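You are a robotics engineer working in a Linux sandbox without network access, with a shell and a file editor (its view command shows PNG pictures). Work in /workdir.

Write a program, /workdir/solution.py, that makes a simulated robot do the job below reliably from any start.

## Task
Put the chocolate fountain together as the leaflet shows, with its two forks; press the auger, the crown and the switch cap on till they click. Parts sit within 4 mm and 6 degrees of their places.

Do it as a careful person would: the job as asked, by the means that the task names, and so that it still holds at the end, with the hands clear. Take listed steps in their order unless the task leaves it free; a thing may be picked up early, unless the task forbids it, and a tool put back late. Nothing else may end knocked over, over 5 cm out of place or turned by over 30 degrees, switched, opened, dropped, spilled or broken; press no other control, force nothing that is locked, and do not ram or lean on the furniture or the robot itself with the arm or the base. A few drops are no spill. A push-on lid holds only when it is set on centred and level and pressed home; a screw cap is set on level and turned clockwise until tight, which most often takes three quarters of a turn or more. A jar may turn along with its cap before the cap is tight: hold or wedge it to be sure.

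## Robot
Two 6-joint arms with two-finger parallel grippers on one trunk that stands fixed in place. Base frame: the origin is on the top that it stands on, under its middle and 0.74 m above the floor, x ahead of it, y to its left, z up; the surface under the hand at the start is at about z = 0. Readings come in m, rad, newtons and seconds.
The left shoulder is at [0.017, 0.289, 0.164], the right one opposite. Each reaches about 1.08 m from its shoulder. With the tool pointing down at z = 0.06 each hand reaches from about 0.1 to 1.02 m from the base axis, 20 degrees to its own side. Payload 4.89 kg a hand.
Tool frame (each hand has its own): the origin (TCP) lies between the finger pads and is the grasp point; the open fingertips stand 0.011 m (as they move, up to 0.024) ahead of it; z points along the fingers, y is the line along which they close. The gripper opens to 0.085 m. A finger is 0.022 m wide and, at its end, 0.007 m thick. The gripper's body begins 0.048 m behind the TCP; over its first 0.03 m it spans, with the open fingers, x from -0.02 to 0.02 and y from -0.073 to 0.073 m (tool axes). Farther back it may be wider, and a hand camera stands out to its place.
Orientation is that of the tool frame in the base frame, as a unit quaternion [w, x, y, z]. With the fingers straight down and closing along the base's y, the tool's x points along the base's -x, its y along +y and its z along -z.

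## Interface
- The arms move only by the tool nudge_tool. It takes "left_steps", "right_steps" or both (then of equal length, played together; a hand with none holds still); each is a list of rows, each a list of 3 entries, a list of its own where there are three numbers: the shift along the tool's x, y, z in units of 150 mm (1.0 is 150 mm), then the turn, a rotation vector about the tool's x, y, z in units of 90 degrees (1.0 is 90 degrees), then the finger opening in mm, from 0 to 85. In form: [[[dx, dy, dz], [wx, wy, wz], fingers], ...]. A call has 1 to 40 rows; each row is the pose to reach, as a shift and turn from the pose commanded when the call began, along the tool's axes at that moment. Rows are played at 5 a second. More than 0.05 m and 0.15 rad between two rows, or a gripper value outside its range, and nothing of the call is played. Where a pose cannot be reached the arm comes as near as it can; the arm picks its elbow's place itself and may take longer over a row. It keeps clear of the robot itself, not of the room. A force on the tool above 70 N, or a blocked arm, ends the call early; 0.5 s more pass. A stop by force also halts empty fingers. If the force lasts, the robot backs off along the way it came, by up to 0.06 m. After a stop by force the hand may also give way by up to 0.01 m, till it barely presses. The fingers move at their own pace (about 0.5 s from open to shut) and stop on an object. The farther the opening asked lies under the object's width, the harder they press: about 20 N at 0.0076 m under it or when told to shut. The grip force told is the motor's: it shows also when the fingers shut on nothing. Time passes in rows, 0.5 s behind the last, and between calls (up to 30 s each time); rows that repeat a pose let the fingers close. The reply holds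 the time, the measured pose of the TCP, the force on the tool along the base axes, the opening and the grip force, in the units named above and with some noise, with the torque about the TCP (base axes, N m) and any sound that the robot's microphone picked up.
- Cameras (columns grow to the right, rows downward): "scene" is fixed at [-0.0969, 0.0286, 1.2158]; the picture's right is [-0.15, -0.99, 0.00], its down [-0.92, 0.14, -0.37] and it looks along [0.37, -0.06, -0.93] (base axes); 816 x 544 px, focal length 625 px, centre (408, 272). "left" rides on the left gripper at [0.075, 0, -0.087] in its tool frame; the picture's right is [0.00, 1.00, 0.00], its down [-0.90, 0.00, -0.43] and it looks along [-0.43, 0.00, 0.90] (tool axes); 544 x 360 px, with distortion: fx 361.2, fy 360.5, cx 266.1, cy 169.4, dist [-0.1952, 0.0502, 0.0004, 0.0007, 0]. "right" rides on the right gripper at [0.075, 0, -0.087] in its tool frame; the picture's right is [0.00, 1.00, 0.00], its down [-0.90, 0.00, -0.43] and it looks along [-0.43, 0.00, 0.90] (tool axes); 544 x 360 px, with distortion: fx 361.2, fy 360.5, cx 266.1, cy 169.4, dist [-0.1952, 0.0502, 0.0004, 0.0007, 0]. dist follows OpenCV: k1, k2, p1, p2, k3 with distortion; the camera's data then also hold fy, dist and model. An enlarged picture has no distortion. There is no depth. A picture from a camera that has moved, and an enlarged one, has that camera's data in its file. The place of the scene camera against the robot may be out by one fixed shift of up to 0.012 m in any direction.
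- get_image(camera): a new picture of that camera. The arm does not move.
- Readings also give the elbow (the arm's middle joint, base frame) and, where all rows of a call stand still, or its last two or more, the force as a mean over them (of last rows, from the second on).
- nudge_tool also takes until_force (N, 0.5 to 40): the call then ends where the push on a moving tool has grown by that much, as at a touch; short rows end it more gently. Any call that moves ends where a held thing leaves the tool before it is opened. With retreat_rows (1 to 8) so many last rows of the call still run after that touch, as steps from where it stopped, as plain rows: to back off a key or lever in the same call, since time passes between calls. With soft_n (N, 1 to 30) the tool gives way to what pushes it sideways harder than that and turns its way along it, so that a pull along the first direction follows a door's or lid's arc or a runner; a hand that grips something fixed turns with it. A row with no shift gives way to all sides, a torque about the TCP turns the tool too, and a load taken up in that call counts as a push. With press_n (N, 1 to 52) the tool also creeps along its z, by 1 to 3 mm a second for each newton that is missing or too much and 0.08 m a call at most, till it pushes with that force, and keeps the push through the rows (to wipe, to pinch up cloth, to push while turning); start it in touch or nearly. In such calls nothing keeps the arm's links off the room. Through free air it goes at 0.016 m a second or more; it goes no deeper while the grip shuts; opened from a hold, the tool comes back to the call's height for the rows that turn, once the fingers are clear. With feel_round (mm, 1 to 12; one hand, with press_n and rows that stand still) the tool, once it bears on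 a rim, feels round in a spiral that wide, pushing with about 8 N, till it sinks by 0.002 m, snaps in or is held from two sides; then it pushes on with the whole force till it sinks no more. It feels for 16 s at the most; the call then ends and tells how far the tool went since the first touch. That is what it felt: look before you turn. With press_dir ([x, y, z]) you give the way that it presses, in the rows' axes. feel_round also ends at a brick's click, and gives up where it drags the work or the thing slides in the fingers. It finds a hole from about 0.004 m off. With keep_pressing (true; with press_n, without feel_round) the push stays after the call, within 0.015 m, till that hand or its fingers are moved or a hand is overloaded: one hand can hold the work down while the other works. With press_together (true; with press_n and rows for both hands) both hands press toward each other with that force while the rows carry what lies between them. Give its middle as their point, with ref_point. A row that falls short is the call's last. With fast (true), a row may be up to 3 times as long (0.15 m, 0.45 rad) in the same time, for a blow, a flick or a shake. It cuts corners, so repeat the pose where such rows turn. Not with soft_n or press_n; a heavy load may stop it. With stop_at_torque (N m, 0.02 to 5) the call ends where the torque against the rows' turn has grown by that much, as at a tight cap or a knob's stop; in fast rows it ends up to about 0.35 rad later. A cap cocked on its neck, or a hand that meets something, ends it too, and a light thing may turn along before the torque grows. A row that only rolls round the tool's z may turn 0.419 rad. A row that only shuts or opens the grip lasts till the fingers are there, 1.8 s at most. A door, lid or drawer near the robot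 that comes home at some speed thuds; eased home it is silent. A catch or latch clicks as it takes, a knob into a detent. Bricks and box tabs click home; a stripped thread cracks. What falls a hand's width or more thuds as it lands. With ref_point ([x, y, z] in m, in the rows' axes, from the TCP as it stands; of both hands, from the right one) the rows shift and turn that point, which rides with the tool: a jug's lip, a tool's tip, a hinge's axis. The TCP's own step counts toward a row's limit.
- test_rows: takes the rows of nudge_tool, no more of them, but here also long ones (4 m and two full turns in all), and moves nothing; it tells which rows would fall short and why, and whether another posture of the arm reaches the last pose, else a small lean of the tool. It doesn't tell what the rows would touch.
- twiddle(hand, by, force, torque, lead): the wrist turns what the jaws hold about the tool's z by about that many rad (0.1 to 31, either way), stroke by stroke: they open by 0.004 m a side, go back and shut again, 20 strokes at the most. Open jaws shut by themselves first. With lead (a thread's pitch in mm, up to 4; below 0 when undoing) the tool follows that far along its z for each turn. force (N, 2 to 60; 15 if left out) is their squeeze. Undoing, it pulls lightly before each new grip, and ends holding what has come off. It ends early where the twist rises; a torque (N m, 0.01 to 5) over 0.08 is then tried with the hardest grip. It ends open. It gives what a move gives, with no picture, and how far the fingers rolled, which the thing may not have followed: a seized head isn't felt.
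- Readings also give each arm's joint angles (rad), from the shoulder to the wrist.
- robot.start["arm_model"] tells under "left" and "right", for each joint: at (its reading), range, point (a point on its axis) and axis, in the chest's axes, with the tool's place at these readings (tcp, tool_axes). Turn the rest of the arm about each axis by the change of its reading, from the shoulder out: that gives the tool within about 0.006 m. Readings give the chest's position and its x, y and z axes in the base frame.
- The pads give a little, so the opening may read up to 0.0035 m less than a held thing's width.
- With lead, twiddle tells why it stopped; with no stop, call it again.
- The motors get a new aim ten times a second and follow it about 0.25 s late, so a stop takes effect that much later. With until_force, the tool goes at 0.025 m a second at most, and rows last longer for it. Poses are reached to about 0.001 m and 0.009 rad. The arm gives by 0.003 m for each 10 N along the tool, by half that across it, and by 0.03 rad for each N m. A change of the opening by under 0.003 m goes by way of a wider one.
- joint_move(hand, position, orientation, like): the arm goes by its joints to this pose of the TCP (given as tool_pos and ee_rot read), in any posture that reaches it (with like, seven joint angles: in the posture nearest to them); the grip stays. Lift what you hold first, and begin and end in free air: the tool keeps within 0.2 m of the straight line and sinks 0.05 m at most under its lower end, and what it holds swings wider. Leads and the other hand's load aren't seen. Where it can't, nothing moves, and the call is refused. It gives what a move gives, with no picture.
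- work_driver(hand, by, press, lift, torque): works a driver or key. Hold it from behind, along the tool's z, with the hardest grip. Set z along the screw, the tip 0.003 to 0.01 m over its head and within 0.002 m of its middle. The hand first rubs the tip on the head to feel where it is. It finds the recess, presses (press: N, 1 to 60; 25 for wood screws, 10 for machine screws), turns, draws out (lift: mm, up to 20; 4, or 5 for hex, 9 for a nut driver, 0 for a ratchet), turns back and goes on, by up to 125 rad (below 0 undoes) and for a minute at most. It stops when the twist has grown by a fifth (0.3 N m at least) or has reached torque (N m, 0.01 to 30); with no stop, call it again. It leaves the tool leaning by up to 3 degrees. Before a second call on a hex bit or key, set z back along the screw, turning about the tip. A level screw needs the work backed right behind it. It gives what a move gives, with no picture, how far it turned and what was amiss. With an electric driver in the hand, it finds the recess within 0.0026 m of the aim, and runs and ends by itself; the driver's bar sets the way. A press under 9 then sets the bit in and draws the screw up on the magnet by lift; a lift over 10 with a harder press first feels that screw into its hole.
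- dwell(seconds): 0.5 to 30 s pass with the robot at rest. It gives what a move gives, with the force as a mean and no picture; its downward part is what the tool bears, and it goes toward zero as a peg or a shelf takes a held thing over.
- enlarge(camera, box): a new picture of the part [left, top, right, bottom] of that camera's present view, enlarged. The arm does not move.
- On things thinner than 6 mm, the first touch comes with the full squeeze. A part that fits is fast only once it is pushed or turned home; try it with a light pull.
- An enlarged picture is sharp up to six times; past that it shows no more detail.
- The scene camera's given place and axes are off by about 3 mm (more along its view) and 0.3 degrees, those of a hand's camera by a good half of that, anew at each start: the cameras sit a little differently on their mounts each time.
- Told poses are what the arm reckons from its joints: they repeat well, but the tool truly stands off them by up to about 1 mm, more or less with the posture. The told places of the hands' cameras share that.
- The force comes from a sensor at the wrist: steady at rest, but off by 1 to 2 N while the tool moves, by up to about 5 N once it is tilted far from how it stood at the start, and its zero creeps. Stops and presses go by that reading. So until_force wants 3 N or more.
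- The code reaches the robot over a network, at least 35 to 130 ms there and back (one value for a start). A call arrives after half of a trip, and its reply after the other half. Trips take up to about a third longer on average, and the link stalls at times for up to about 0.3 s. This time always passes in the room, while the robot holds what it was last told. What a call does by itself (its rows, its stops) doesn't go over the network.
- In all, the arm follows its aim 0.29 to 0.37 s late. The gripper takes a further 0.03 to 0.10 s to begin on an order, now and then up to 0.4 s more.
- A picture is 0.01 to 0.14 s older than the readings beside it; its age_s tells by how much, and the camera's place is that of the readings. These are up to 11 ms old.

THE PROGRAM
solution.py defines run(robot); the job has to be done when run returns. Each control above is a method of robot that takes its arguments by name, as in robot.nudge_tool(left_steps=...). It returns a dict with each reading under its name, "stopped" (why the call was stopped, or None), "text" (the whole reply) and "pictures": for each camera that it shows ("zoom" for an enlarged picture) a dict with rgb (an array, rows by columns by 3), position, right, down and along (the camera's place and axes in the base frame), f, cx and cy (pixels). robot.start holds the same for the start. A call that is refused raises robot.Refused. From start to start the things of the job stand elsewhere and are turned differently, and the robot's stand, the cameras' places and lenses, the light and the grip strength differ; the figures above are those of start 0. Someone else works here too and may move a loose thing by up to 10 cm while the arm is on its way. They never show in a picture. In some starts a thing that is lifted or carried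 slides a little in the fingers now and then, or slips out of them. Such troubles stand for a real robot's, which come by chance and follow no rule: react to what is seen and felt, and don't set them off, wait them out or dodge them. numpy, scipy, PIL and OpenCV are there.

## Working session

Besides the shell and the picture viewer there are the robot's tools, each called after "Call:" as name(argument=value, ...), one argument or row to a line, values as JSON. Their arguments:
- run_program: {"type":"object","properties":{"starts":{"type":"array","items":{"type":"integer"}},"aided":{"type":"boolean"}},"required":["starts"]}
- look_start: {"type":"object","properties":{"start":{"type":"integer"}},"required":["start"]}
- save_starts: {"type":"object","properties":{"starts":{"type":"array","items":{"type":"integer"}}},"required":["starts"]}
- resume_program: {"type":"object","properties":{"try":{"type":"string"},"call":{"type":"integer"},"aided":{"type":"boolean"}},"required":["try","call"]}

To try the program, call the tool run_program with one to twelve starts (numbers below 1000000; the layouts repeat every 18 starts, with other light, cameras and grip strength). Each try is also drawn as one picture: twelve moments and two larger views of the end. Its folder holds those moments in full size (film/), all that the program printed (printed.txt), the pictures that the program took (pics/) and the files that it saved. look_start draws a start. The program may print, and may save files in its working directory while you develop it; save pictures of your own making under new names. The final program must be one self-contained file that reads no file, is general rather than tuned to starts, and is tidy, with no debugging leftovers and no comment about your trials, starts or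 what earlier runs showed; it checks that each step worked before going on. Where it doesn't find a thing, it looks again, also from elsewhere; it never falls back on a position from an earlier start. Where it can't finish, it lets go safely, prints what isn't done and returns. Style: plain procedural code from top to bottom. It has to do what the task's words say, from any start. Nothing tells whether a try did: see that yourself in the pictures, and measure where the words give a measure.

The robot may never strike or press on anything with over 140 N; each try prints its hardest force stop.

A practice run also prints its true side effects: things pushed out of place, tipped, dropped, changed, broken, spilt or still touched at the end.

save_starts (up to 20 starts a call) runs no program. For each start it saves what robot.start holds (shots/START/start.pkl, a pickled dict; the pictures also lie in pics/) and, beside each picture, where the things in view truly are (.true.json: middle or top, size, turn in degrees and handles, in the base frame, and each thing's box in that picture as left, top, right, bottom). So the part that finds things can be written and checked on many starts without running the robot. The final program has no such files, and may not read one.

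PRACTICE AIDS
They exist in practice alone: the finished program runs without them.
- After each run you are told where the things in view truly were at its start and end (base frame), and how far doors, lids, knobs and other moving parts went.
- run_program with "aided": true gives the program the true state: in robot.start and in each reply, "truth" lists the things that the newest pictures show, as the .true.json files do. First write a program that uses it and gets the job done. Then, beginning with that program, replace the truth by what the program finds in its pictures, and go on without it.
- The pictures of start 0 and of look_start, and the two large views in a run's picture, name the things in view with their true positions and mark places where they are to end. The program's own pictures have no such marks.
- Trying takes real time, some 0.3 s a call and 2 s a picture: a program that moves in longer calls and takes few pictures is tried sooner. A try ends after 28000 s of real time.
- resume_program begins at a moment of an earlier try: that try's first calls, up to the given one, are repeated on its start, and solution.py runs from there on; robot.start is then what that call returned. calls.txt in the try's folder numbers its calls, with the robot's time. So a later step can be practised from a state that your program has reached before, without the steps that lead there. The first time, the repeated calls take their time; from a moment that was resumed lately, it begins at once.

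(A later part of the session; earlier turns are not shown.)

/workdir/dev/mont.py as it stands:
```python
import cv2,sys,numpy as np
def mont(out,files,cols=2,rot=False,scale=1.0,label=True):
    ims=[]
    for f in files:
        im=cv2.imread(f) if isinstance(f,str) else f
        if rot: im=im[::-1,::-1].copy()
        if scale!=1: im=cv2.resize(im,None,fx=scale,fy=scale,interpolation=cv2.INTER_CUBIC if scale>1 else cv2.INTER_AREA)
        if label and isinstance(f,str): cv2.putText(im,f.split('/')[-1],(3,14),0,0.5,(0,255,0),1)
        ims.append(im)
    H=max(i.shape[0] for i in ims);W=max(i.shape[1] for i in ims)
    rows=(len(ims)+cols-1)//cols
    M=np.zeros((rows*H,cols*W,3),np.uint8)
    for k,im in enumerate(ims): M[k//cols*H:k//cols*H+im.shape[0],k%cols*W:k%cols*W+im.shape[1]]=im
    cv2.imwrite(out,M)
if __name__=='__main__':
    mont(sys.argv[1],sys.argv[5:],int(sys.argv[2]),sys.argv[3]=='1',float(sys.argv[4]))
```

View /workdir/tmp/a.png

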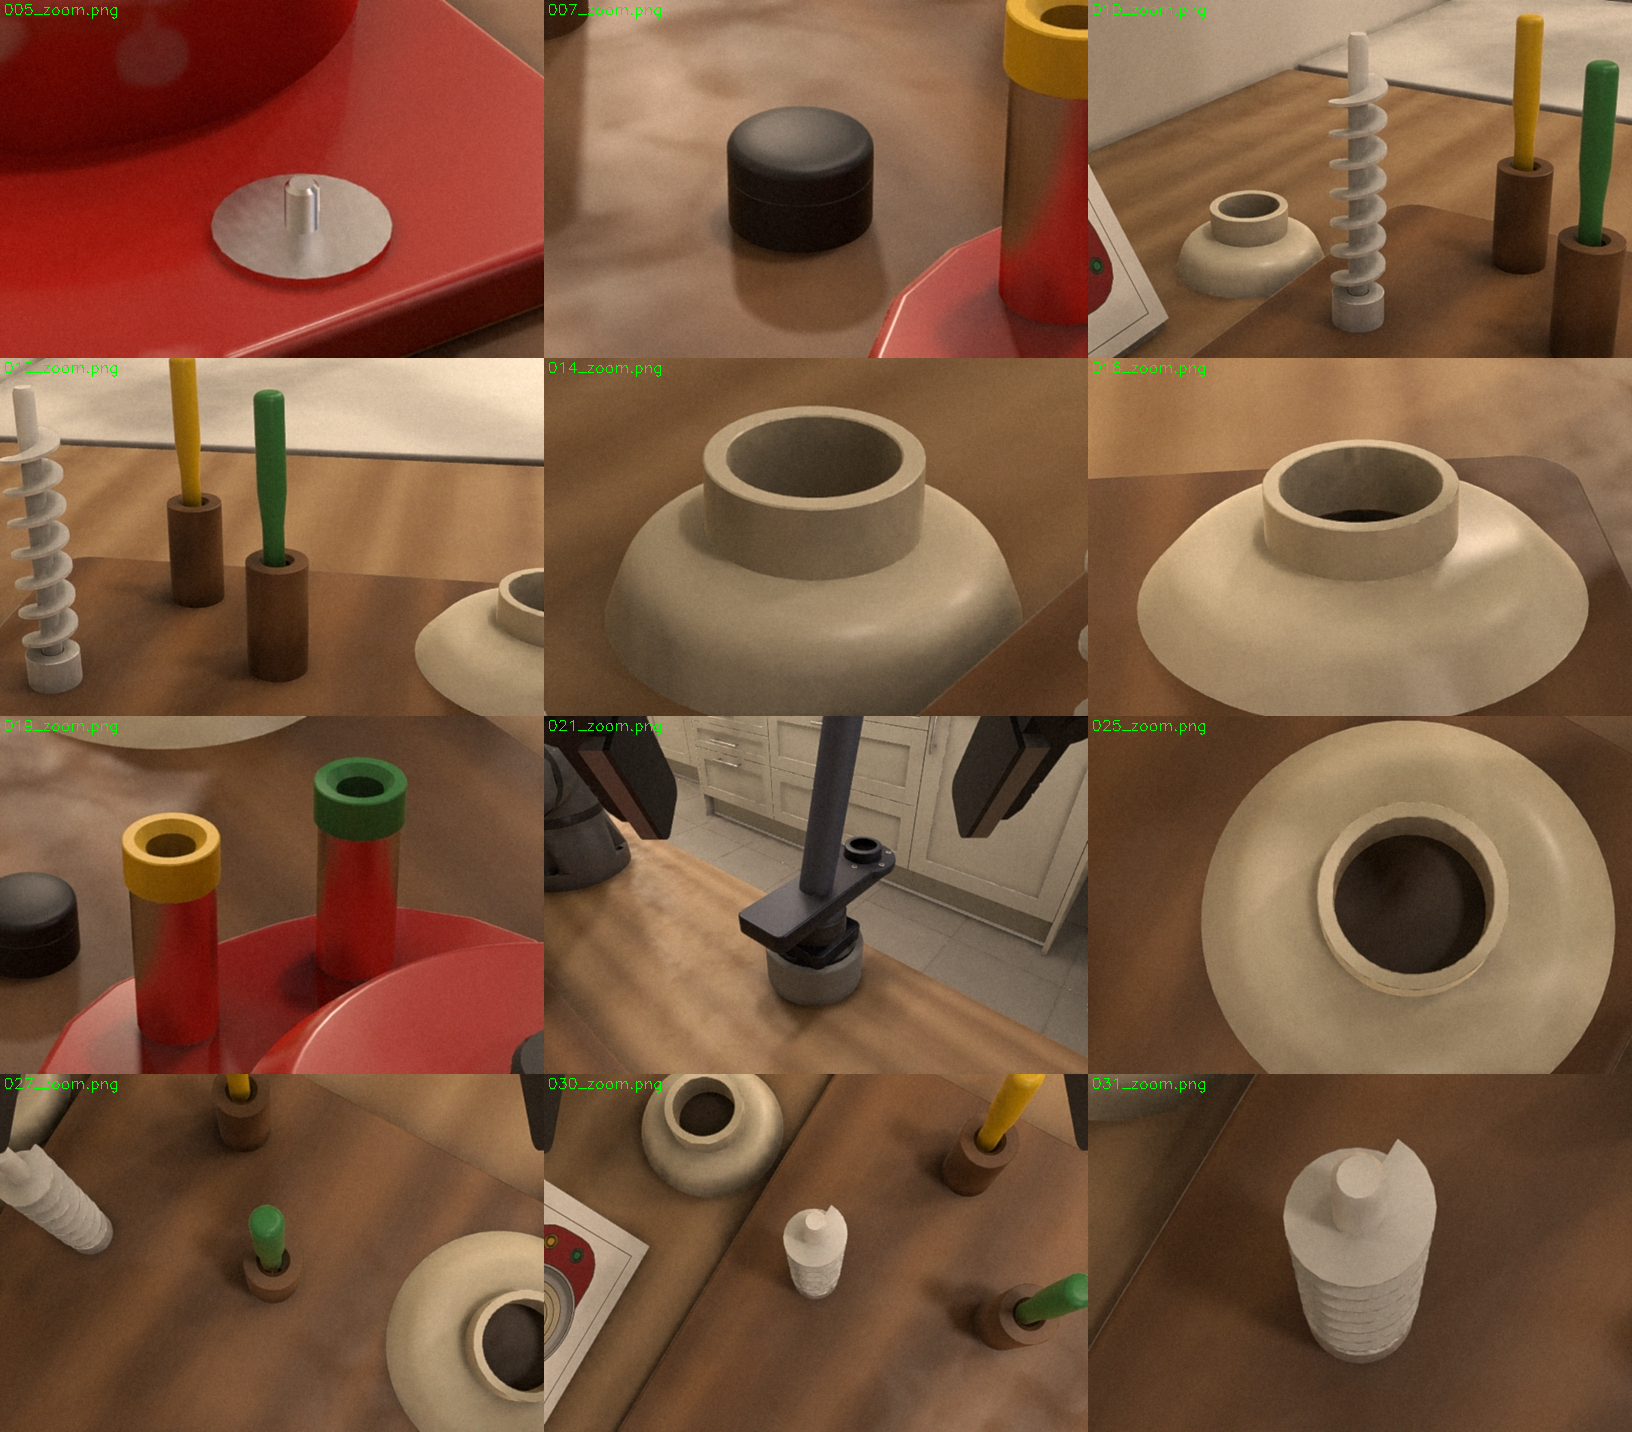

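View /workdir/tmp/b.png

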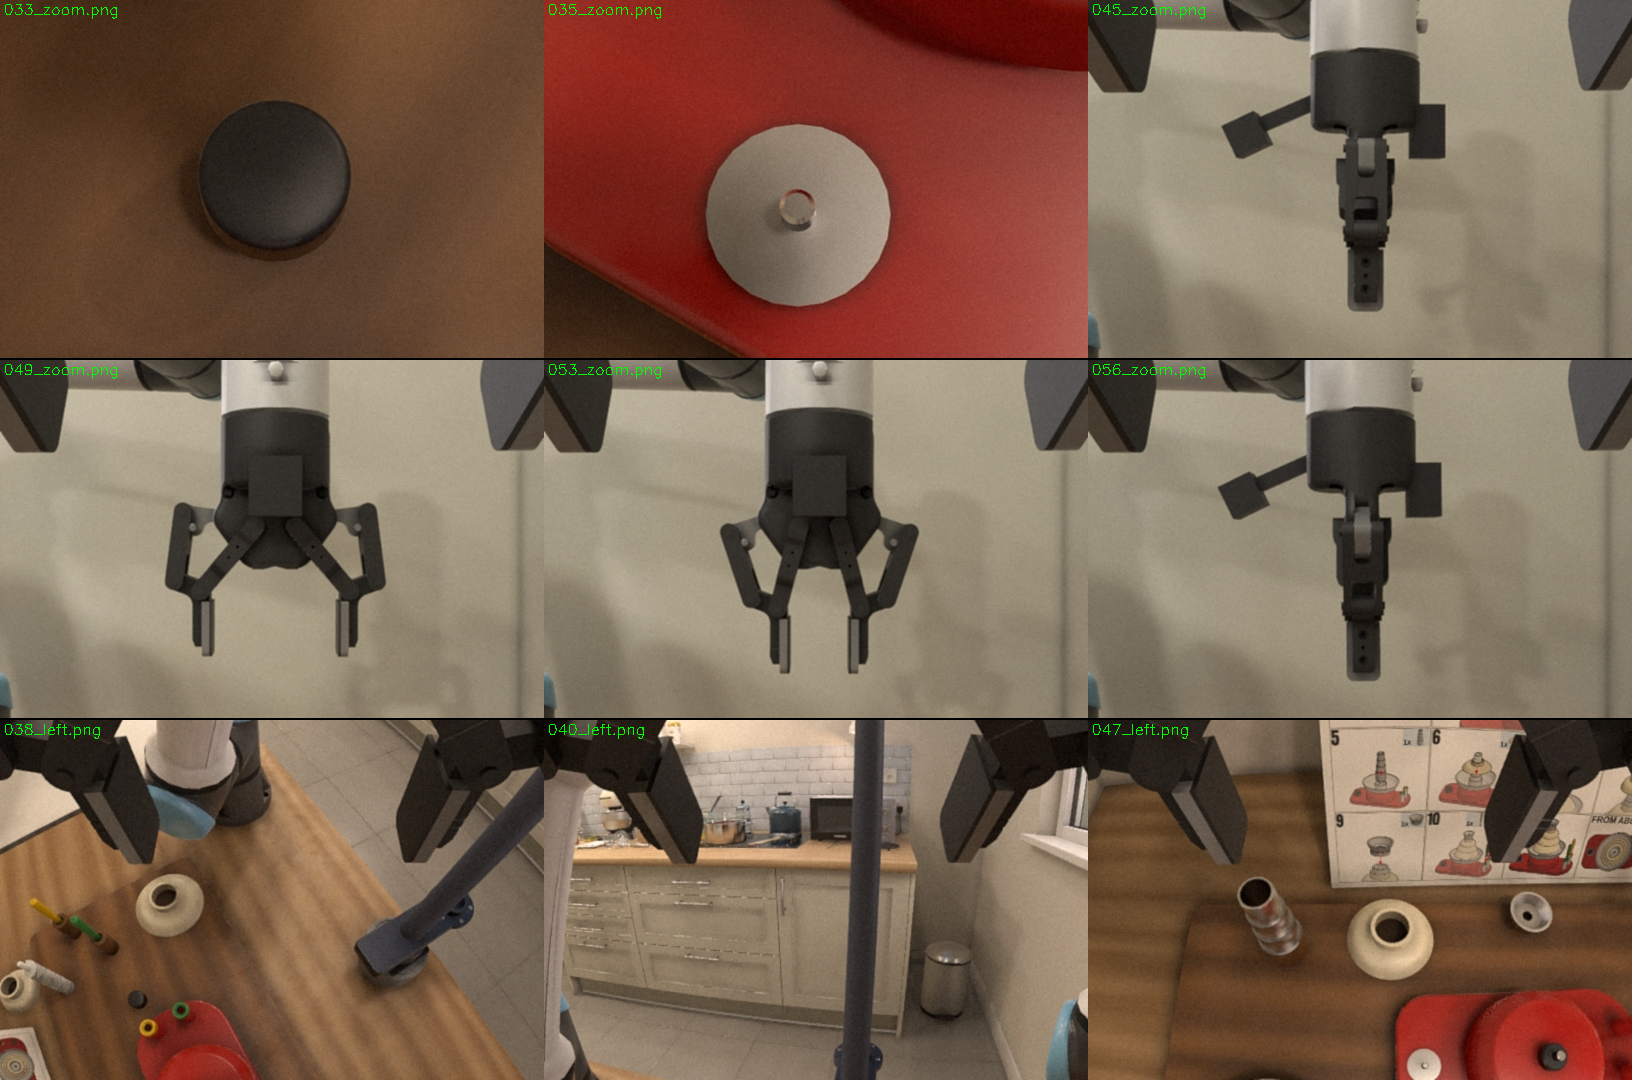

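```bash
cd /workdir; cat > dev/meas.py <<'E'
import numpy as np, cv2, json, sys
from scipy.optimize import minimize
np.set_printoptions(precision=2,suppress=True,linewidth=150)
def load(f):
    c={k:(np.array(v) if isinstance(v,list) else v) for k,v in json.load(open(f+'.json')).items()}
    c['bgr']=cv2.imread(f+'.png'); c['log']=np.log(cv2.GaussianBlur(c['bgr'].astype(np.float32),(0,0),0.8)+12); return c
def project(c,P):
    P=np.asarray(P,float)-c['position']
    z=P@c['along']; x=P@c['right']/z; y=P@c['down']/z
    return np.stack([c['f']*x+c['cx'],c.get('fy',c['f'])*y+c['cy']],-1)
def back(c,uv,z):
    d=c['along']+c['right']*(uv[0]-c['cx'])/c['f']+c['down']*(uv[1]-c['cy'])/c['f']
    return c['position']+d*(z-c['position'][2])/d[2]
def circ(c,p,r,z,a0,a1,n=90):
    d=c['position']-p; b=np.arctan2(d[1],d[0])
    t=b+np.radians(np.linspace(a0,a1,n))
    return project(c,p+np.stack([r*np.cos(t),r*np.sin(t),z+0*t],-1)/1000)
def resp(c,p,r,z,a0,a1):
    u=circ(c,p,r,z,a0,a1); t=np.gradient(u,axis=0); t/=np.linalg.norm(t,axis=1,keepdims=True); n=t[:,::-1]*[1,-1]
    from scipy.ndimage import map_coordinates as mc
    g=sum((mc(c['log'][...,k],(u+0.8*n).T[::-1],order=1,mode='nearest')-mc(c['log'][...,k],(u-0.8*n).T[::-1],order=1,mode='nearest'))**2 for k in range(3))
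    return np.mean(g**0.35)
def fitc(c,p,r,z,arc,dr=1.2,dz=2.5):
    best=max((resp(c,p,r+a,z+b,*arc),r+a,z+b) for a in np.arange(-dr,dr+.01,0.2) for b in (np.arange(-dz,dz+.01,0.25) if dz else [0]))
    o=minimize(lambda v:-resp(c,p,v[0],v[1] if dz else z,*arc),best[1:],method='Nelder-Mead',options=dict(initial_simplex=np.array(best[1:])+[[0,0],[.1,0],[0,.1]],xatol=.01))
    return o.x,-o.fun
def measure(f,p,circles,dr=1.2,dz=2.5):
    c=load(f); p=np.array(p,float); r,z,*arc=circles[0]
    best=max((resp(c,p+[a/1000,b/1000,0],r,z,*arc),a,b) for a in np.arange(-7,7,.4) for b in np.arange(-7,7,.4))
    v=np.array([best[1],best[2],r])
    o=minimize(lambda v:-resp(c,p+[v[0]/1000,v[1]/1000,0],v[2],z,*arc),v,method='Nelder-Mead',options=dict(initial_simplex=v+np.vstack([[0,0,0],np.eye(3)*.2]),xatol=.01))
    p=p+[o.x[0]/1000,o.x[1]/1000,0]; out=[(o.x[2],z,*arc)]
    print(f[-8:],'shift',o.x[:2],'p',p*1000,'r0 %.2f'%o.x[2],end=' | ')
    for r,z,*arc in circles[1:]:
        x,s=fitc(c,p,r,z,arc,dr,dz); out.append((*x,*arc)); print('(%.2f,%.2f) %.2f'%(*x,s),end='  ')
    print()
    im=c['bgr'].copy()
    im=(255*(im/255.)**0.75).astype(np.uint8)
    for r,z,*arc in out:
        for u in circ(c,p,r,z,*arc,n=24): cv2.circle(im,tuple(np.round(u*16).astype(int)),12,(0,255,0),-1,cv2.LINE_AA,4)
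    return im[::-1,::-1]
F=(-180,180); N=(-80,80); B=(110,250)
A='runs/004_start1/pics/';C='runs/005_start1/pics/'
if __name__=='__main__':
  ims=[]
  ims.append(measure(A+'004_zoom',[.491,.015,.015],[(25.3,23,*F),(22.5,23,*F),(19.5,11,*N),(19.5,8,*N),(19.5,0,*N),(16,11,140,220)],dz=1.5))
  ims.append(measure(A+'027_zoom',[.491,.015,.015],[(25.3,23,*F),(22.5,23,*F),(16,11,*F),(6,11,*F)]))
  ims.append(measure(A+'006_zoom',[.47,.174,.015],[(18,32,*F),(22,32,*F),(22,19,*N),(47.5,0,0,90)]))
  ims.append(measure(A+'024_zoom',[.47,.174,.015],[(18,32,*F),(22,32,*F),(47.5,0,60,300),(18,14,*B)],dz=4))
  ims.append(measure(C+'014_zoom',[.557,-.249,.0],[(15.7,32,*F),(19.7,32,*F),(19.7,19,*N),(37.5,0,-90,-40)]))
  ims.append(measure(C+'016_zoom',[.263,-.255,.015],[(20.3,32,*F),(24.3,32,*F),(24.3,19,*N),(57.5,0,-90,90),(20.3,14,160,200)]))
  ims.append(measure(C+'025_zoom',[.263,-.255,.015],[(20.3,32,*F),(24.3,32,*F),(57.5,0,60,300),(20.3,14,*B)],dz=4))
  ims.append(measure(A+'017_zoom',[.239,.285,.015],[(81,34,*F),(77.5,34,*F),(25.5,32,*F),(22.5,31,*B),(68,0,-60,60)],dr=3,dz=3))
  ims.append(measure(A+'020_zoom',[.239,.285,.015],[(81,34,*F),(77.5,34,*F),(25.5,32,*F),(22.5,31,*B),(12,3,*B),(66,4,*F)],dr=2,dz=3))
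  ims.append(measure(A+'008_zoom',[.458,.287,.015],[(13,130,*F),(15,130,*F),(17.5,98,*N),(20,70,*N),(22.5,42,*N),(22,0,*N)],dz=5))
  ims.append(measure(A+'022_zoom',[.458,.287,.015],[(13,130,*F),(15,130,*F),(17.5,98,*N),(20,70,*N),(22.5,42,*N),(22,0,*N)],dz=4))
  ims.append(measure(C+'007_zoom',[.369,-.129,.015],[(13,0,*N),(13,8,*N),(12,16,*B),(13,15,*N)]))
  sys.path.insert(0,'dev');from mont import mont; mont('tmp/a.png',ims,3)
E
python3 dev/meas.py
```

```text
004_zoom shift [-0.45 -3.12] p [490.55  11.88  15.  ] r0 24.71 | (23.56,22.39) 0.36  (18.57,11.31) 0.75  (18.67,7.76) 0.83  (18.78,0.66) 0.19  (15.57,11.24) 0.34  
027_zoom shift [ 1.11 -2.5 ] p [492.11  12.5   15.  ] r0 24.84 | (21.73,22.73) 0.23  (15.79,10.85) 0.25  (6.02,10.31) 0.86  
006_zoom shift [-0.   -4.69] p [470.   169.31  15.  ] r0 17.42 | (21.79,32.03) 0.51  (21.44,18.38) 0.25  (47.44,0.94) 0.64  
024_zoom shift [ 1.67 -2.38] p [471.67 171.62  15.  ] r0 17.63 | (21.81,31.16) 0.29  (47.76,-0.01) 0.55  (17.81,12.73) 0.62  
014_zoom shift [-2.06  2.2 ] p [ 554.94 -246.8     0.  ] r0 15.06 | (19.29,31.99) 0.57  (19.11,18.43) 0.35  (37.25,0.56) 0.23  
016_zoom shift [-0.02  3.4 ] p [ 262.98 -251.6    15.  ] r0 19.98 | (24.16,31.95) 0.48  (24.04,18.31) 0.28  (57.23,0.66) 0.55  (12.04,17.90) 0.93  
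025_zoom shift [-0.46  0.13] p [ 262.54 -254.87   15.  ] r0 20.13 | (24.06,32.06) 0.28  (57.57,0.25) 0.75  (20.13,13.27) 0.86  
017_zoom shift [ 2.   -3.65] p [241.   281.35  15.  ] r0 80.00 | (80.00,34.00) 0.65  (24.36,28.27) 0.51  (22.91,25.94) 0.79  (65.54,-1.51) 0.15  
020_zoom shift [ 2.11 -2.91] p [241.11 282.09  15.  ] r0 80.21 | (75.83,33.95) 0.36  (24.30,29.15) 0.45  (19.67,29.46) 0.56  (12.35,3.96) 0.96  (68.39,7.30) 0.27  
008_zoom shift [-0.83 -5.9 ] p [457.17 281.1   15.  ] r0 11.52 | (11.52,130.00) 1.18  (17.16,100.52) 0.34  (19.46,73.06) 0.38  (21.85,43.55) 0.50  (22.34,2.12) 0.22  
022_zoom shift [ 2.57 -1.43] p [460.57 285.57  15.  ] r0 13.24 | (13.24,130.00) 0.75  (17.95,97.32) 0.47  (20.81,71.15) 0.40  (22.74,36.63) 0.64  (21.98,-7.12) 0.21  
007_zoom shift [1.19 2.04] p [ 370.19 -126.96   15.  ] r0 12.76 | (12.98,9.25) 0.53  (12.10,15.35) 0.46  (13.02,14.67) 0.45  
```

View /workdir/tmp/a.png

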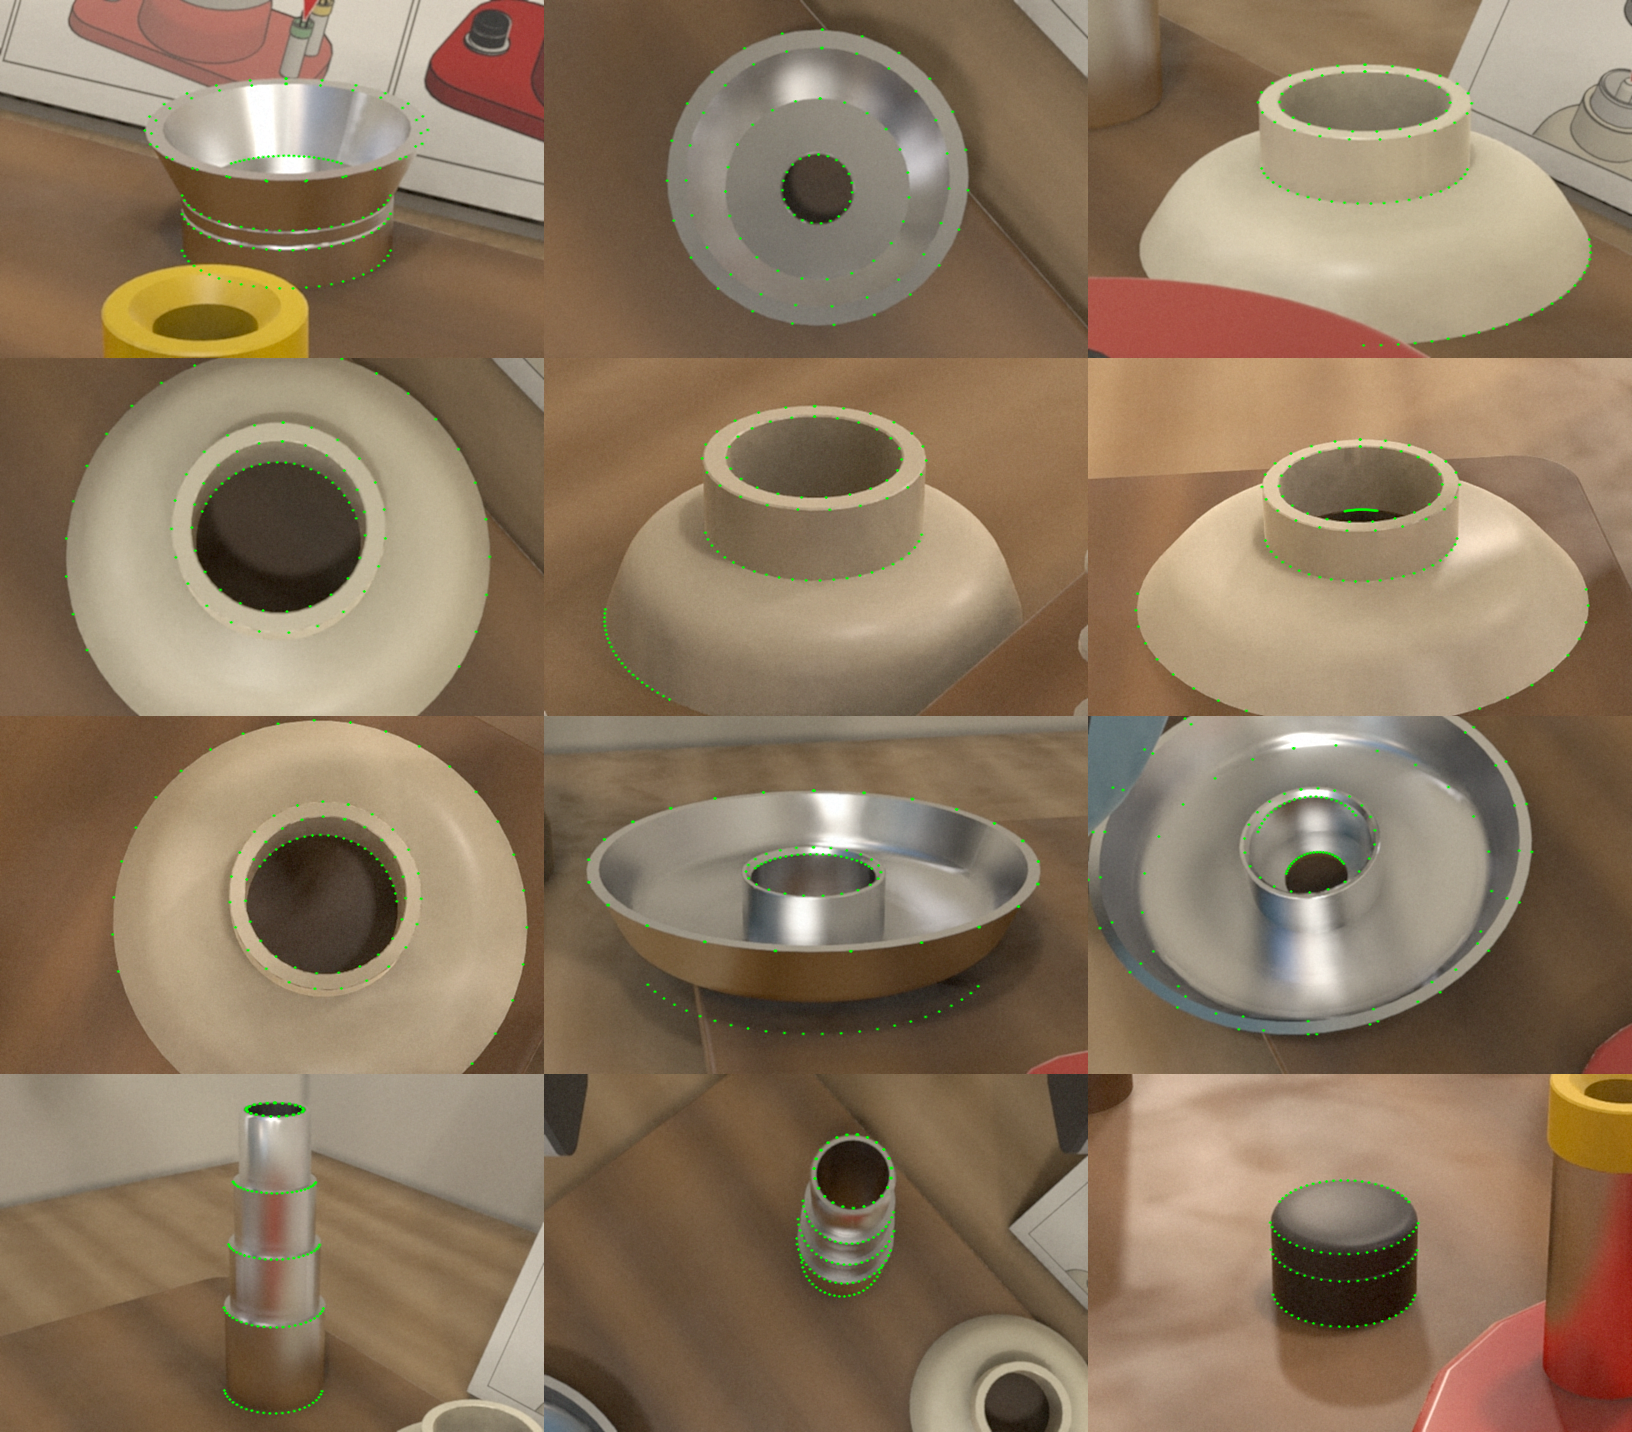

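```bash
cd /workdir; cat > dev/meas2.py <<'E'
from meas import *
from mont import mont
def tri(obs):
    M=np.zeros((3,3));b=np.zeros(3)
    for f,(u,v) in obs:
        c=load(f); u,v=c['bgr'].shape[1]-1-u,c['bgr'].shape[0]-1-v
        d=c['along']+c['right']*(u-c['cx'])/c['f']+c['down']*(v-c['cy'])/c['f']; d/=np.linalg.norm(d)
        Q=np.eye(3)-np.outer(d,d);M+=Q;b+=Q@c['position']
    return np.linalg.solve(M,b)*1000
print('pin top',tri([(A+'013_zoom',(690-544,437-358)),(A+'029_zoom',(817-544,523-358))]))
print('yellow',tri([(A+'015_zoom',(1524-1088,587-358)),(A+'033_zoom',(374,814-716))]))
print('green',tri([(A+'015_zoom',(1457-1088,627-358)),(A+'033_zoom',(203,958-716))]))
print('sw top',tri([(C+'005_zoom',(302,182)),(C+'035_zoom',(797-544,206))]))
print('sw disc',tri([(C+'005_zoom',(302,226)),(C+'035_zoom',(798-544,215))]))
ims=[]
ims.append(measure(A+'013_zoom',[.333,.04,.015],[(11.5,58,*N),(11.5,68,*N),(10,70,*F),(4,70,*N),(4,80,*N),(3,81,*F),(50,58,*B)],dz=3,dr=1.5))
ims.append(measure(A+'029_zoom',[.333,.04,.015],[(11.5,68,*F),(10,70,*F),(4,80,*F),(3,81,*F)],dz=0))
ims.append(measure(A+'031_zoom',[.333,.04,.015],[(11.5,68,*F),(62,45,*F),(52,58,*F)],dz=0,dr=6))
ims.append(measure(C+'005_zoom',[.333,.14,.015],[(15,14,*F),(3,14,*N),(3,23,*N),(2,24,*F)],dz=2))
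ims.append(measure(C+'035_zoom',[.333,.14,.015],[(15,14,*F),(3,23,*F)],dz=0))
ims.append(measure(A+'015_zoom',[.333,.04,.015],[(11.5,58,*N),(62,13,*N),(52,58,*F),(62,42,*N)],dz=5,dr=5))
mont('tmp/a.png',ims,3)
def grid(f,p,W,z0,z1,s):
    c=load(f); p=np.array(p); d=c['position']-p; e=np.array([-d[1],d[0],0]); e/=np.linalg.norm(e)
    x,z=np.meshgrid(np.arange(-W,W,1/s),np.arange(z1,z0,-1/s))
    u=project(c,p+(x[...,None]*e+z[...,None]*[0,0,1])/1000).astype(np.float32)
    im=cv2.remap(c['bgr'],u,None,cv2.INTER_CUBIC); im=(255*(im/255.)**0.7).astype(np.uint8)
    for zz in range(z0,z1,5):
        y=int((z1-zz)*s); cv2.line(im,(0,y),(12,y),(0,255,0)); 
        if zz%10==0: cv2.putText(im,str(zz),(14,y+4),0,.4,(0,255,0))
    for xx in range(-W,W,5):
        for zz in range(z0,z1,5): cv2.circle(im,(int((xx+W)*s),int((z1-zz)*s)),1,(255,0,0),-1)
    return im
cv2.imwrite('tmp/b.png',np.hstack([grid(C+'010_zoom',[.468,-.2035,.015],30,-10,135,5),grid(C+'012_zoom',[.378,-.229,.015],30,-10,135,5),grid(A+'008_zoom',[.4587,.2835,.015],35,-10,135,5),grid(A+'017_zoom',[.241,.2815,.015],90,-10,135,5)[:,400:]]))
E
python3 dev/meas2.py
```

```text
pin top [334.47  37.6   95.07]
yellow [358.   -70.02  78.38]
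green [310.27 -70.01  78.16]
sw top [332.36 145.98  38.02]
sw disc [332.29 145.97  28.55]
013_zoom shift [ 0.64 -3.14] p [333.64  36.86  15.  ] r0 11.78 | (11.73,68.15) 0.62  (11.73,68.16) 0.43  (4.01,69.80) 0.38  (2.77,78.97) 0.63  (2.09,78.75) 0.43  (51.42,57.30) 0.40  
029_zoom shift [ 1.44 -2.48] p [334.44  37.52  15.  ] r0 11.81 | (10.39,70.01) 0.30  (4.10,80.00) 0.97  (4.05,81.02) 0.76  
031_zoom shift [ 1.24 -2.99] p [334.24  37.01  15.  ] r0 11.65 | (63.22,45.03) 0.34  (52.02,58.02) 0.29  
005_zoom shift [-0.47  5.8 ] p [332.53 145.8   15.  ] r0 16.05 | (2.85,15.80) 0.17  (2.85,21.99) 0.33  (-0.00,24.99) 0.69  
035_zoom shift [-0.69  5.99] p [332.31 145.99  15.  ] r0 16.02 | (2.96,23.07) 0.46  
015_zoom shift [ 0.59 -3.37] p [333.59  36.63  15.  ] r0 11.56 | (59.51,10.10) 0.36  (51.59,57.17) 0.34  (63.74,44.58) 0.25  
```

View /workdir/tmp/a.png

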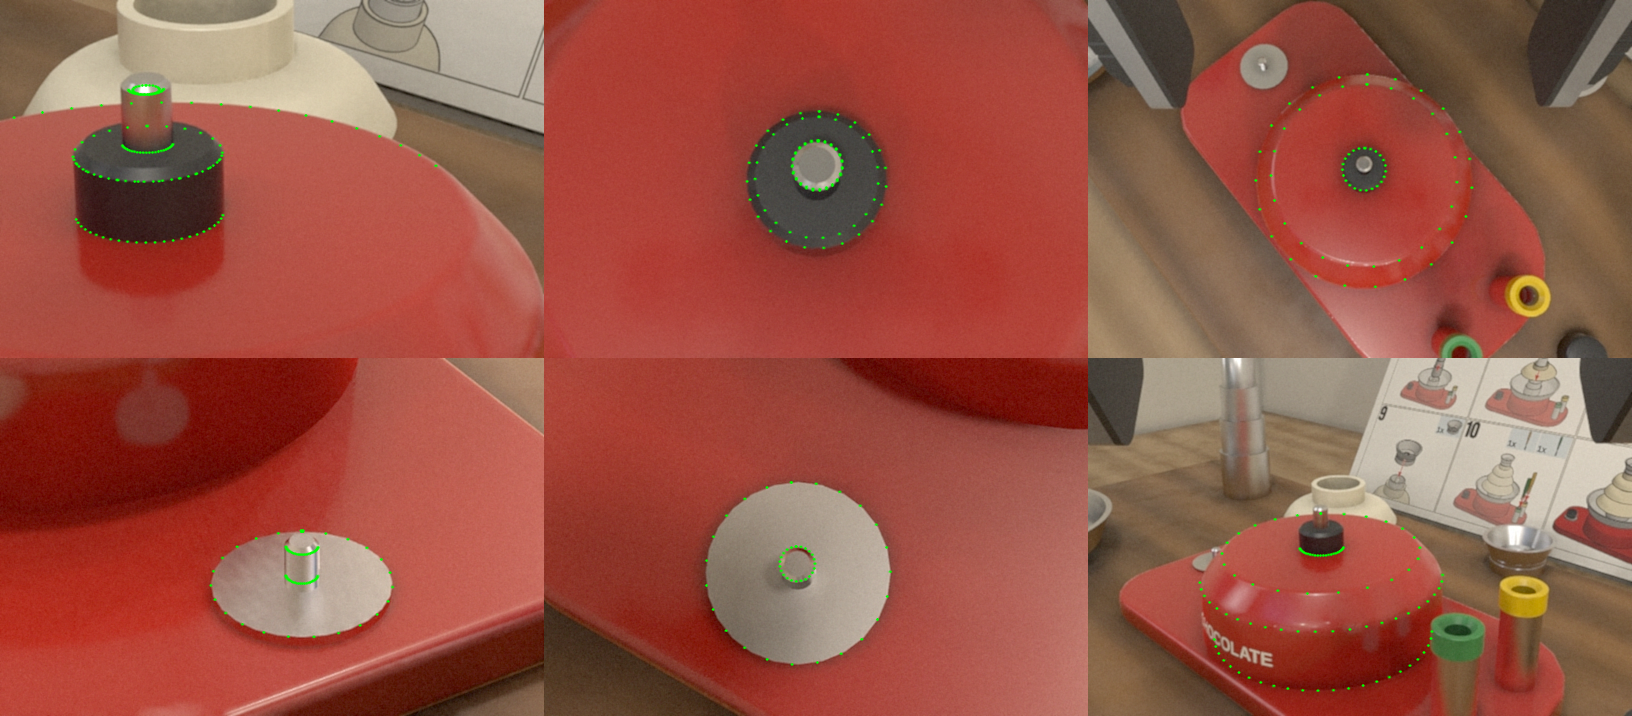

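View /workdir/tmp/b.png

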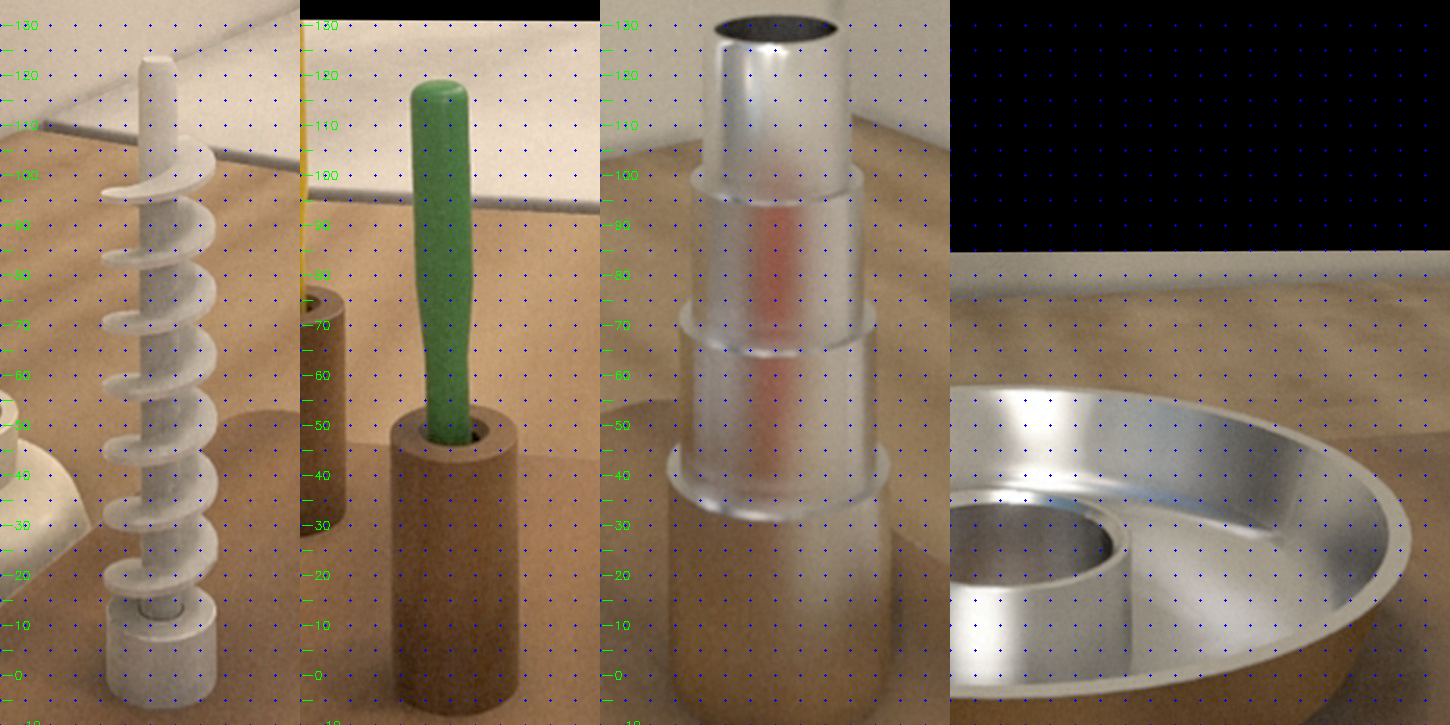

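```bash
cd /workdir; cat > dev/meas3.py <<'E'
from meas import *
np.set_printoptions(precision=3,suppress=True)
def L(s): return load(f'shots/{s}/pics/000_scene')
c=L(6); print('6 left edge',back(c,(140,10),0),back(c,(25,290),0),'far',back(c,(790,133),0),back(c,(640,95),0),'near',back(c,(130,465),0))
c=L(5); print('5 corners',[back(c,(u-816,v-1088),0) for u,v in ((1000,1190),(1478,1240),(1480,1593),(905,1518))])
c=L(16); print('16',[back(c,(u,v-1088),0) for u,v in ((14,1203),(20,1380),(200,1165),(590,1100))])
c=L(4); print('4',[back(c,(u,v-1088),0) for u,v in ((378,1102),(18,1268))])
c=L(12); print('12',[back(c,(u,v),0) for u,v in ((285,12),(2,330))])
c=L(2); print('2',[back(c,(u,v-544),0) for u,v in ((420,597),(570,886),(692,843),(421,716))])
def tri(obs):
    M=np.zeros((3,3));b=np.zeros(3)
    for s,(u,v) in obs:
        c=L(s)
        d=c['along']+c['right']*(u-c['cx'])/c['f']+c['down']*(v-c['cy'])/c['f']; d/=np.linalg.norm(d)
        Q=np.eye(3)-np.outer(d,d);M+=Q;b+=Q@c['position']
    return np.linalg.solve(M,b)
print('mast plate front right',tri([(1,(1008-816,335)),(9,(1248-816,928-544)),(6,(348,425))]))
print('mast ring',tri([(1,(910-816,352)),(8,(84,828-544)),(12,(238,495)),(11,(1060-816,1530-1088))]))
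print('pole foot',tri([(1,(955-816,338)),(12,(275,450)),(11,(1085-816,1482-1088))]))
for s,p in ((12,(0,457)),(11,(880-816,1455-1088))): pass
# pole in plane y=0
def ony(c,uv):
    d=c['along']+c['right']*(uv[0]-c['cx'])/c['f']+c['down']*(uv[1]-c['cy'])/c['f']
    return c['position']+d*(0-c['position'][1])/d[1]
c=L(7);print('pole',[ony(c,(u-816,v)) for u,v in ((1105,345),(995,35),(990,5),(1140,335),(1068,375),(1140,385),(1095,395))])
c=L(15); print('leaflet bottom',back(c,(1253-816,756-544),0),back(c,(1367-816,893-544),0),back(c,(1478-816,866-544),0),'top',back(c,(1337-816,610-544),.262),back(c,(1497-816,710-544),.262))
E
python3 dev/meas3.py
```

```text
6 left edge [0.673 0.555 0.   ] [0.137 0.537 0.   ] far [ 0.747 -0.602  0.   ] [ 0.749 -0.343  0.   ] near [-0.068  0.274  0.   ]
5 corners [array([0.704, 0.64 , 0.   ]), array([ 0.714, -0.587,  0.   ]), array([-0.102, -0.572,  0.   ]), array([-0.11 ,  0.629,  0.   ])]
16 [array([ 0.735,  0.64 , -0.   ]), array([0.412, 0.664, 0.   ]), array([0.737, 0.304, 0.   ]), array([ 0.713, -0.42 ,  0.   ])]
4 [array([0.754, 0.671, 0.   ]), array([-0.065,  0.68 ,  0.   ])]
12 [array([0.759, 0.546, 0.   ]), array([-0.061,  0.529,  0.   ])]
2 [array([0.738, 0.639, 0.   ]), array([ 0.549, -0.175,  0.   ]), array([ 0.739, -0.178,  0.   ]), array([0.548, 0.242, 0.   ])]
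mast plate front right [ 0.068 -0.028  0.105]
mast ring [-0.081  0.005  0.11 ]
pole foot [-0.003  0.002  0.114]
pole [array([-0.022,  0.   ,  0.133]), array([-0.16 ,  0.   ,  0.761]), array([-0.16 ,  0.   ,  0.803]), array([0.068, 0.   , 0.111]), array([-0.115,  0.   ,  0.11 ]), array([ 0.059,  0.   , -0.016]), array([-0.059,  0.   ,  0.027])]
leaflet bottom [0.551 0.241 0.   ] [ 0.558 -0.17   0.   ] [ 0.743 -0.174  0.   ] top [0.694 0.231 0.262] [ 0.705 -0.174  0.262]
```

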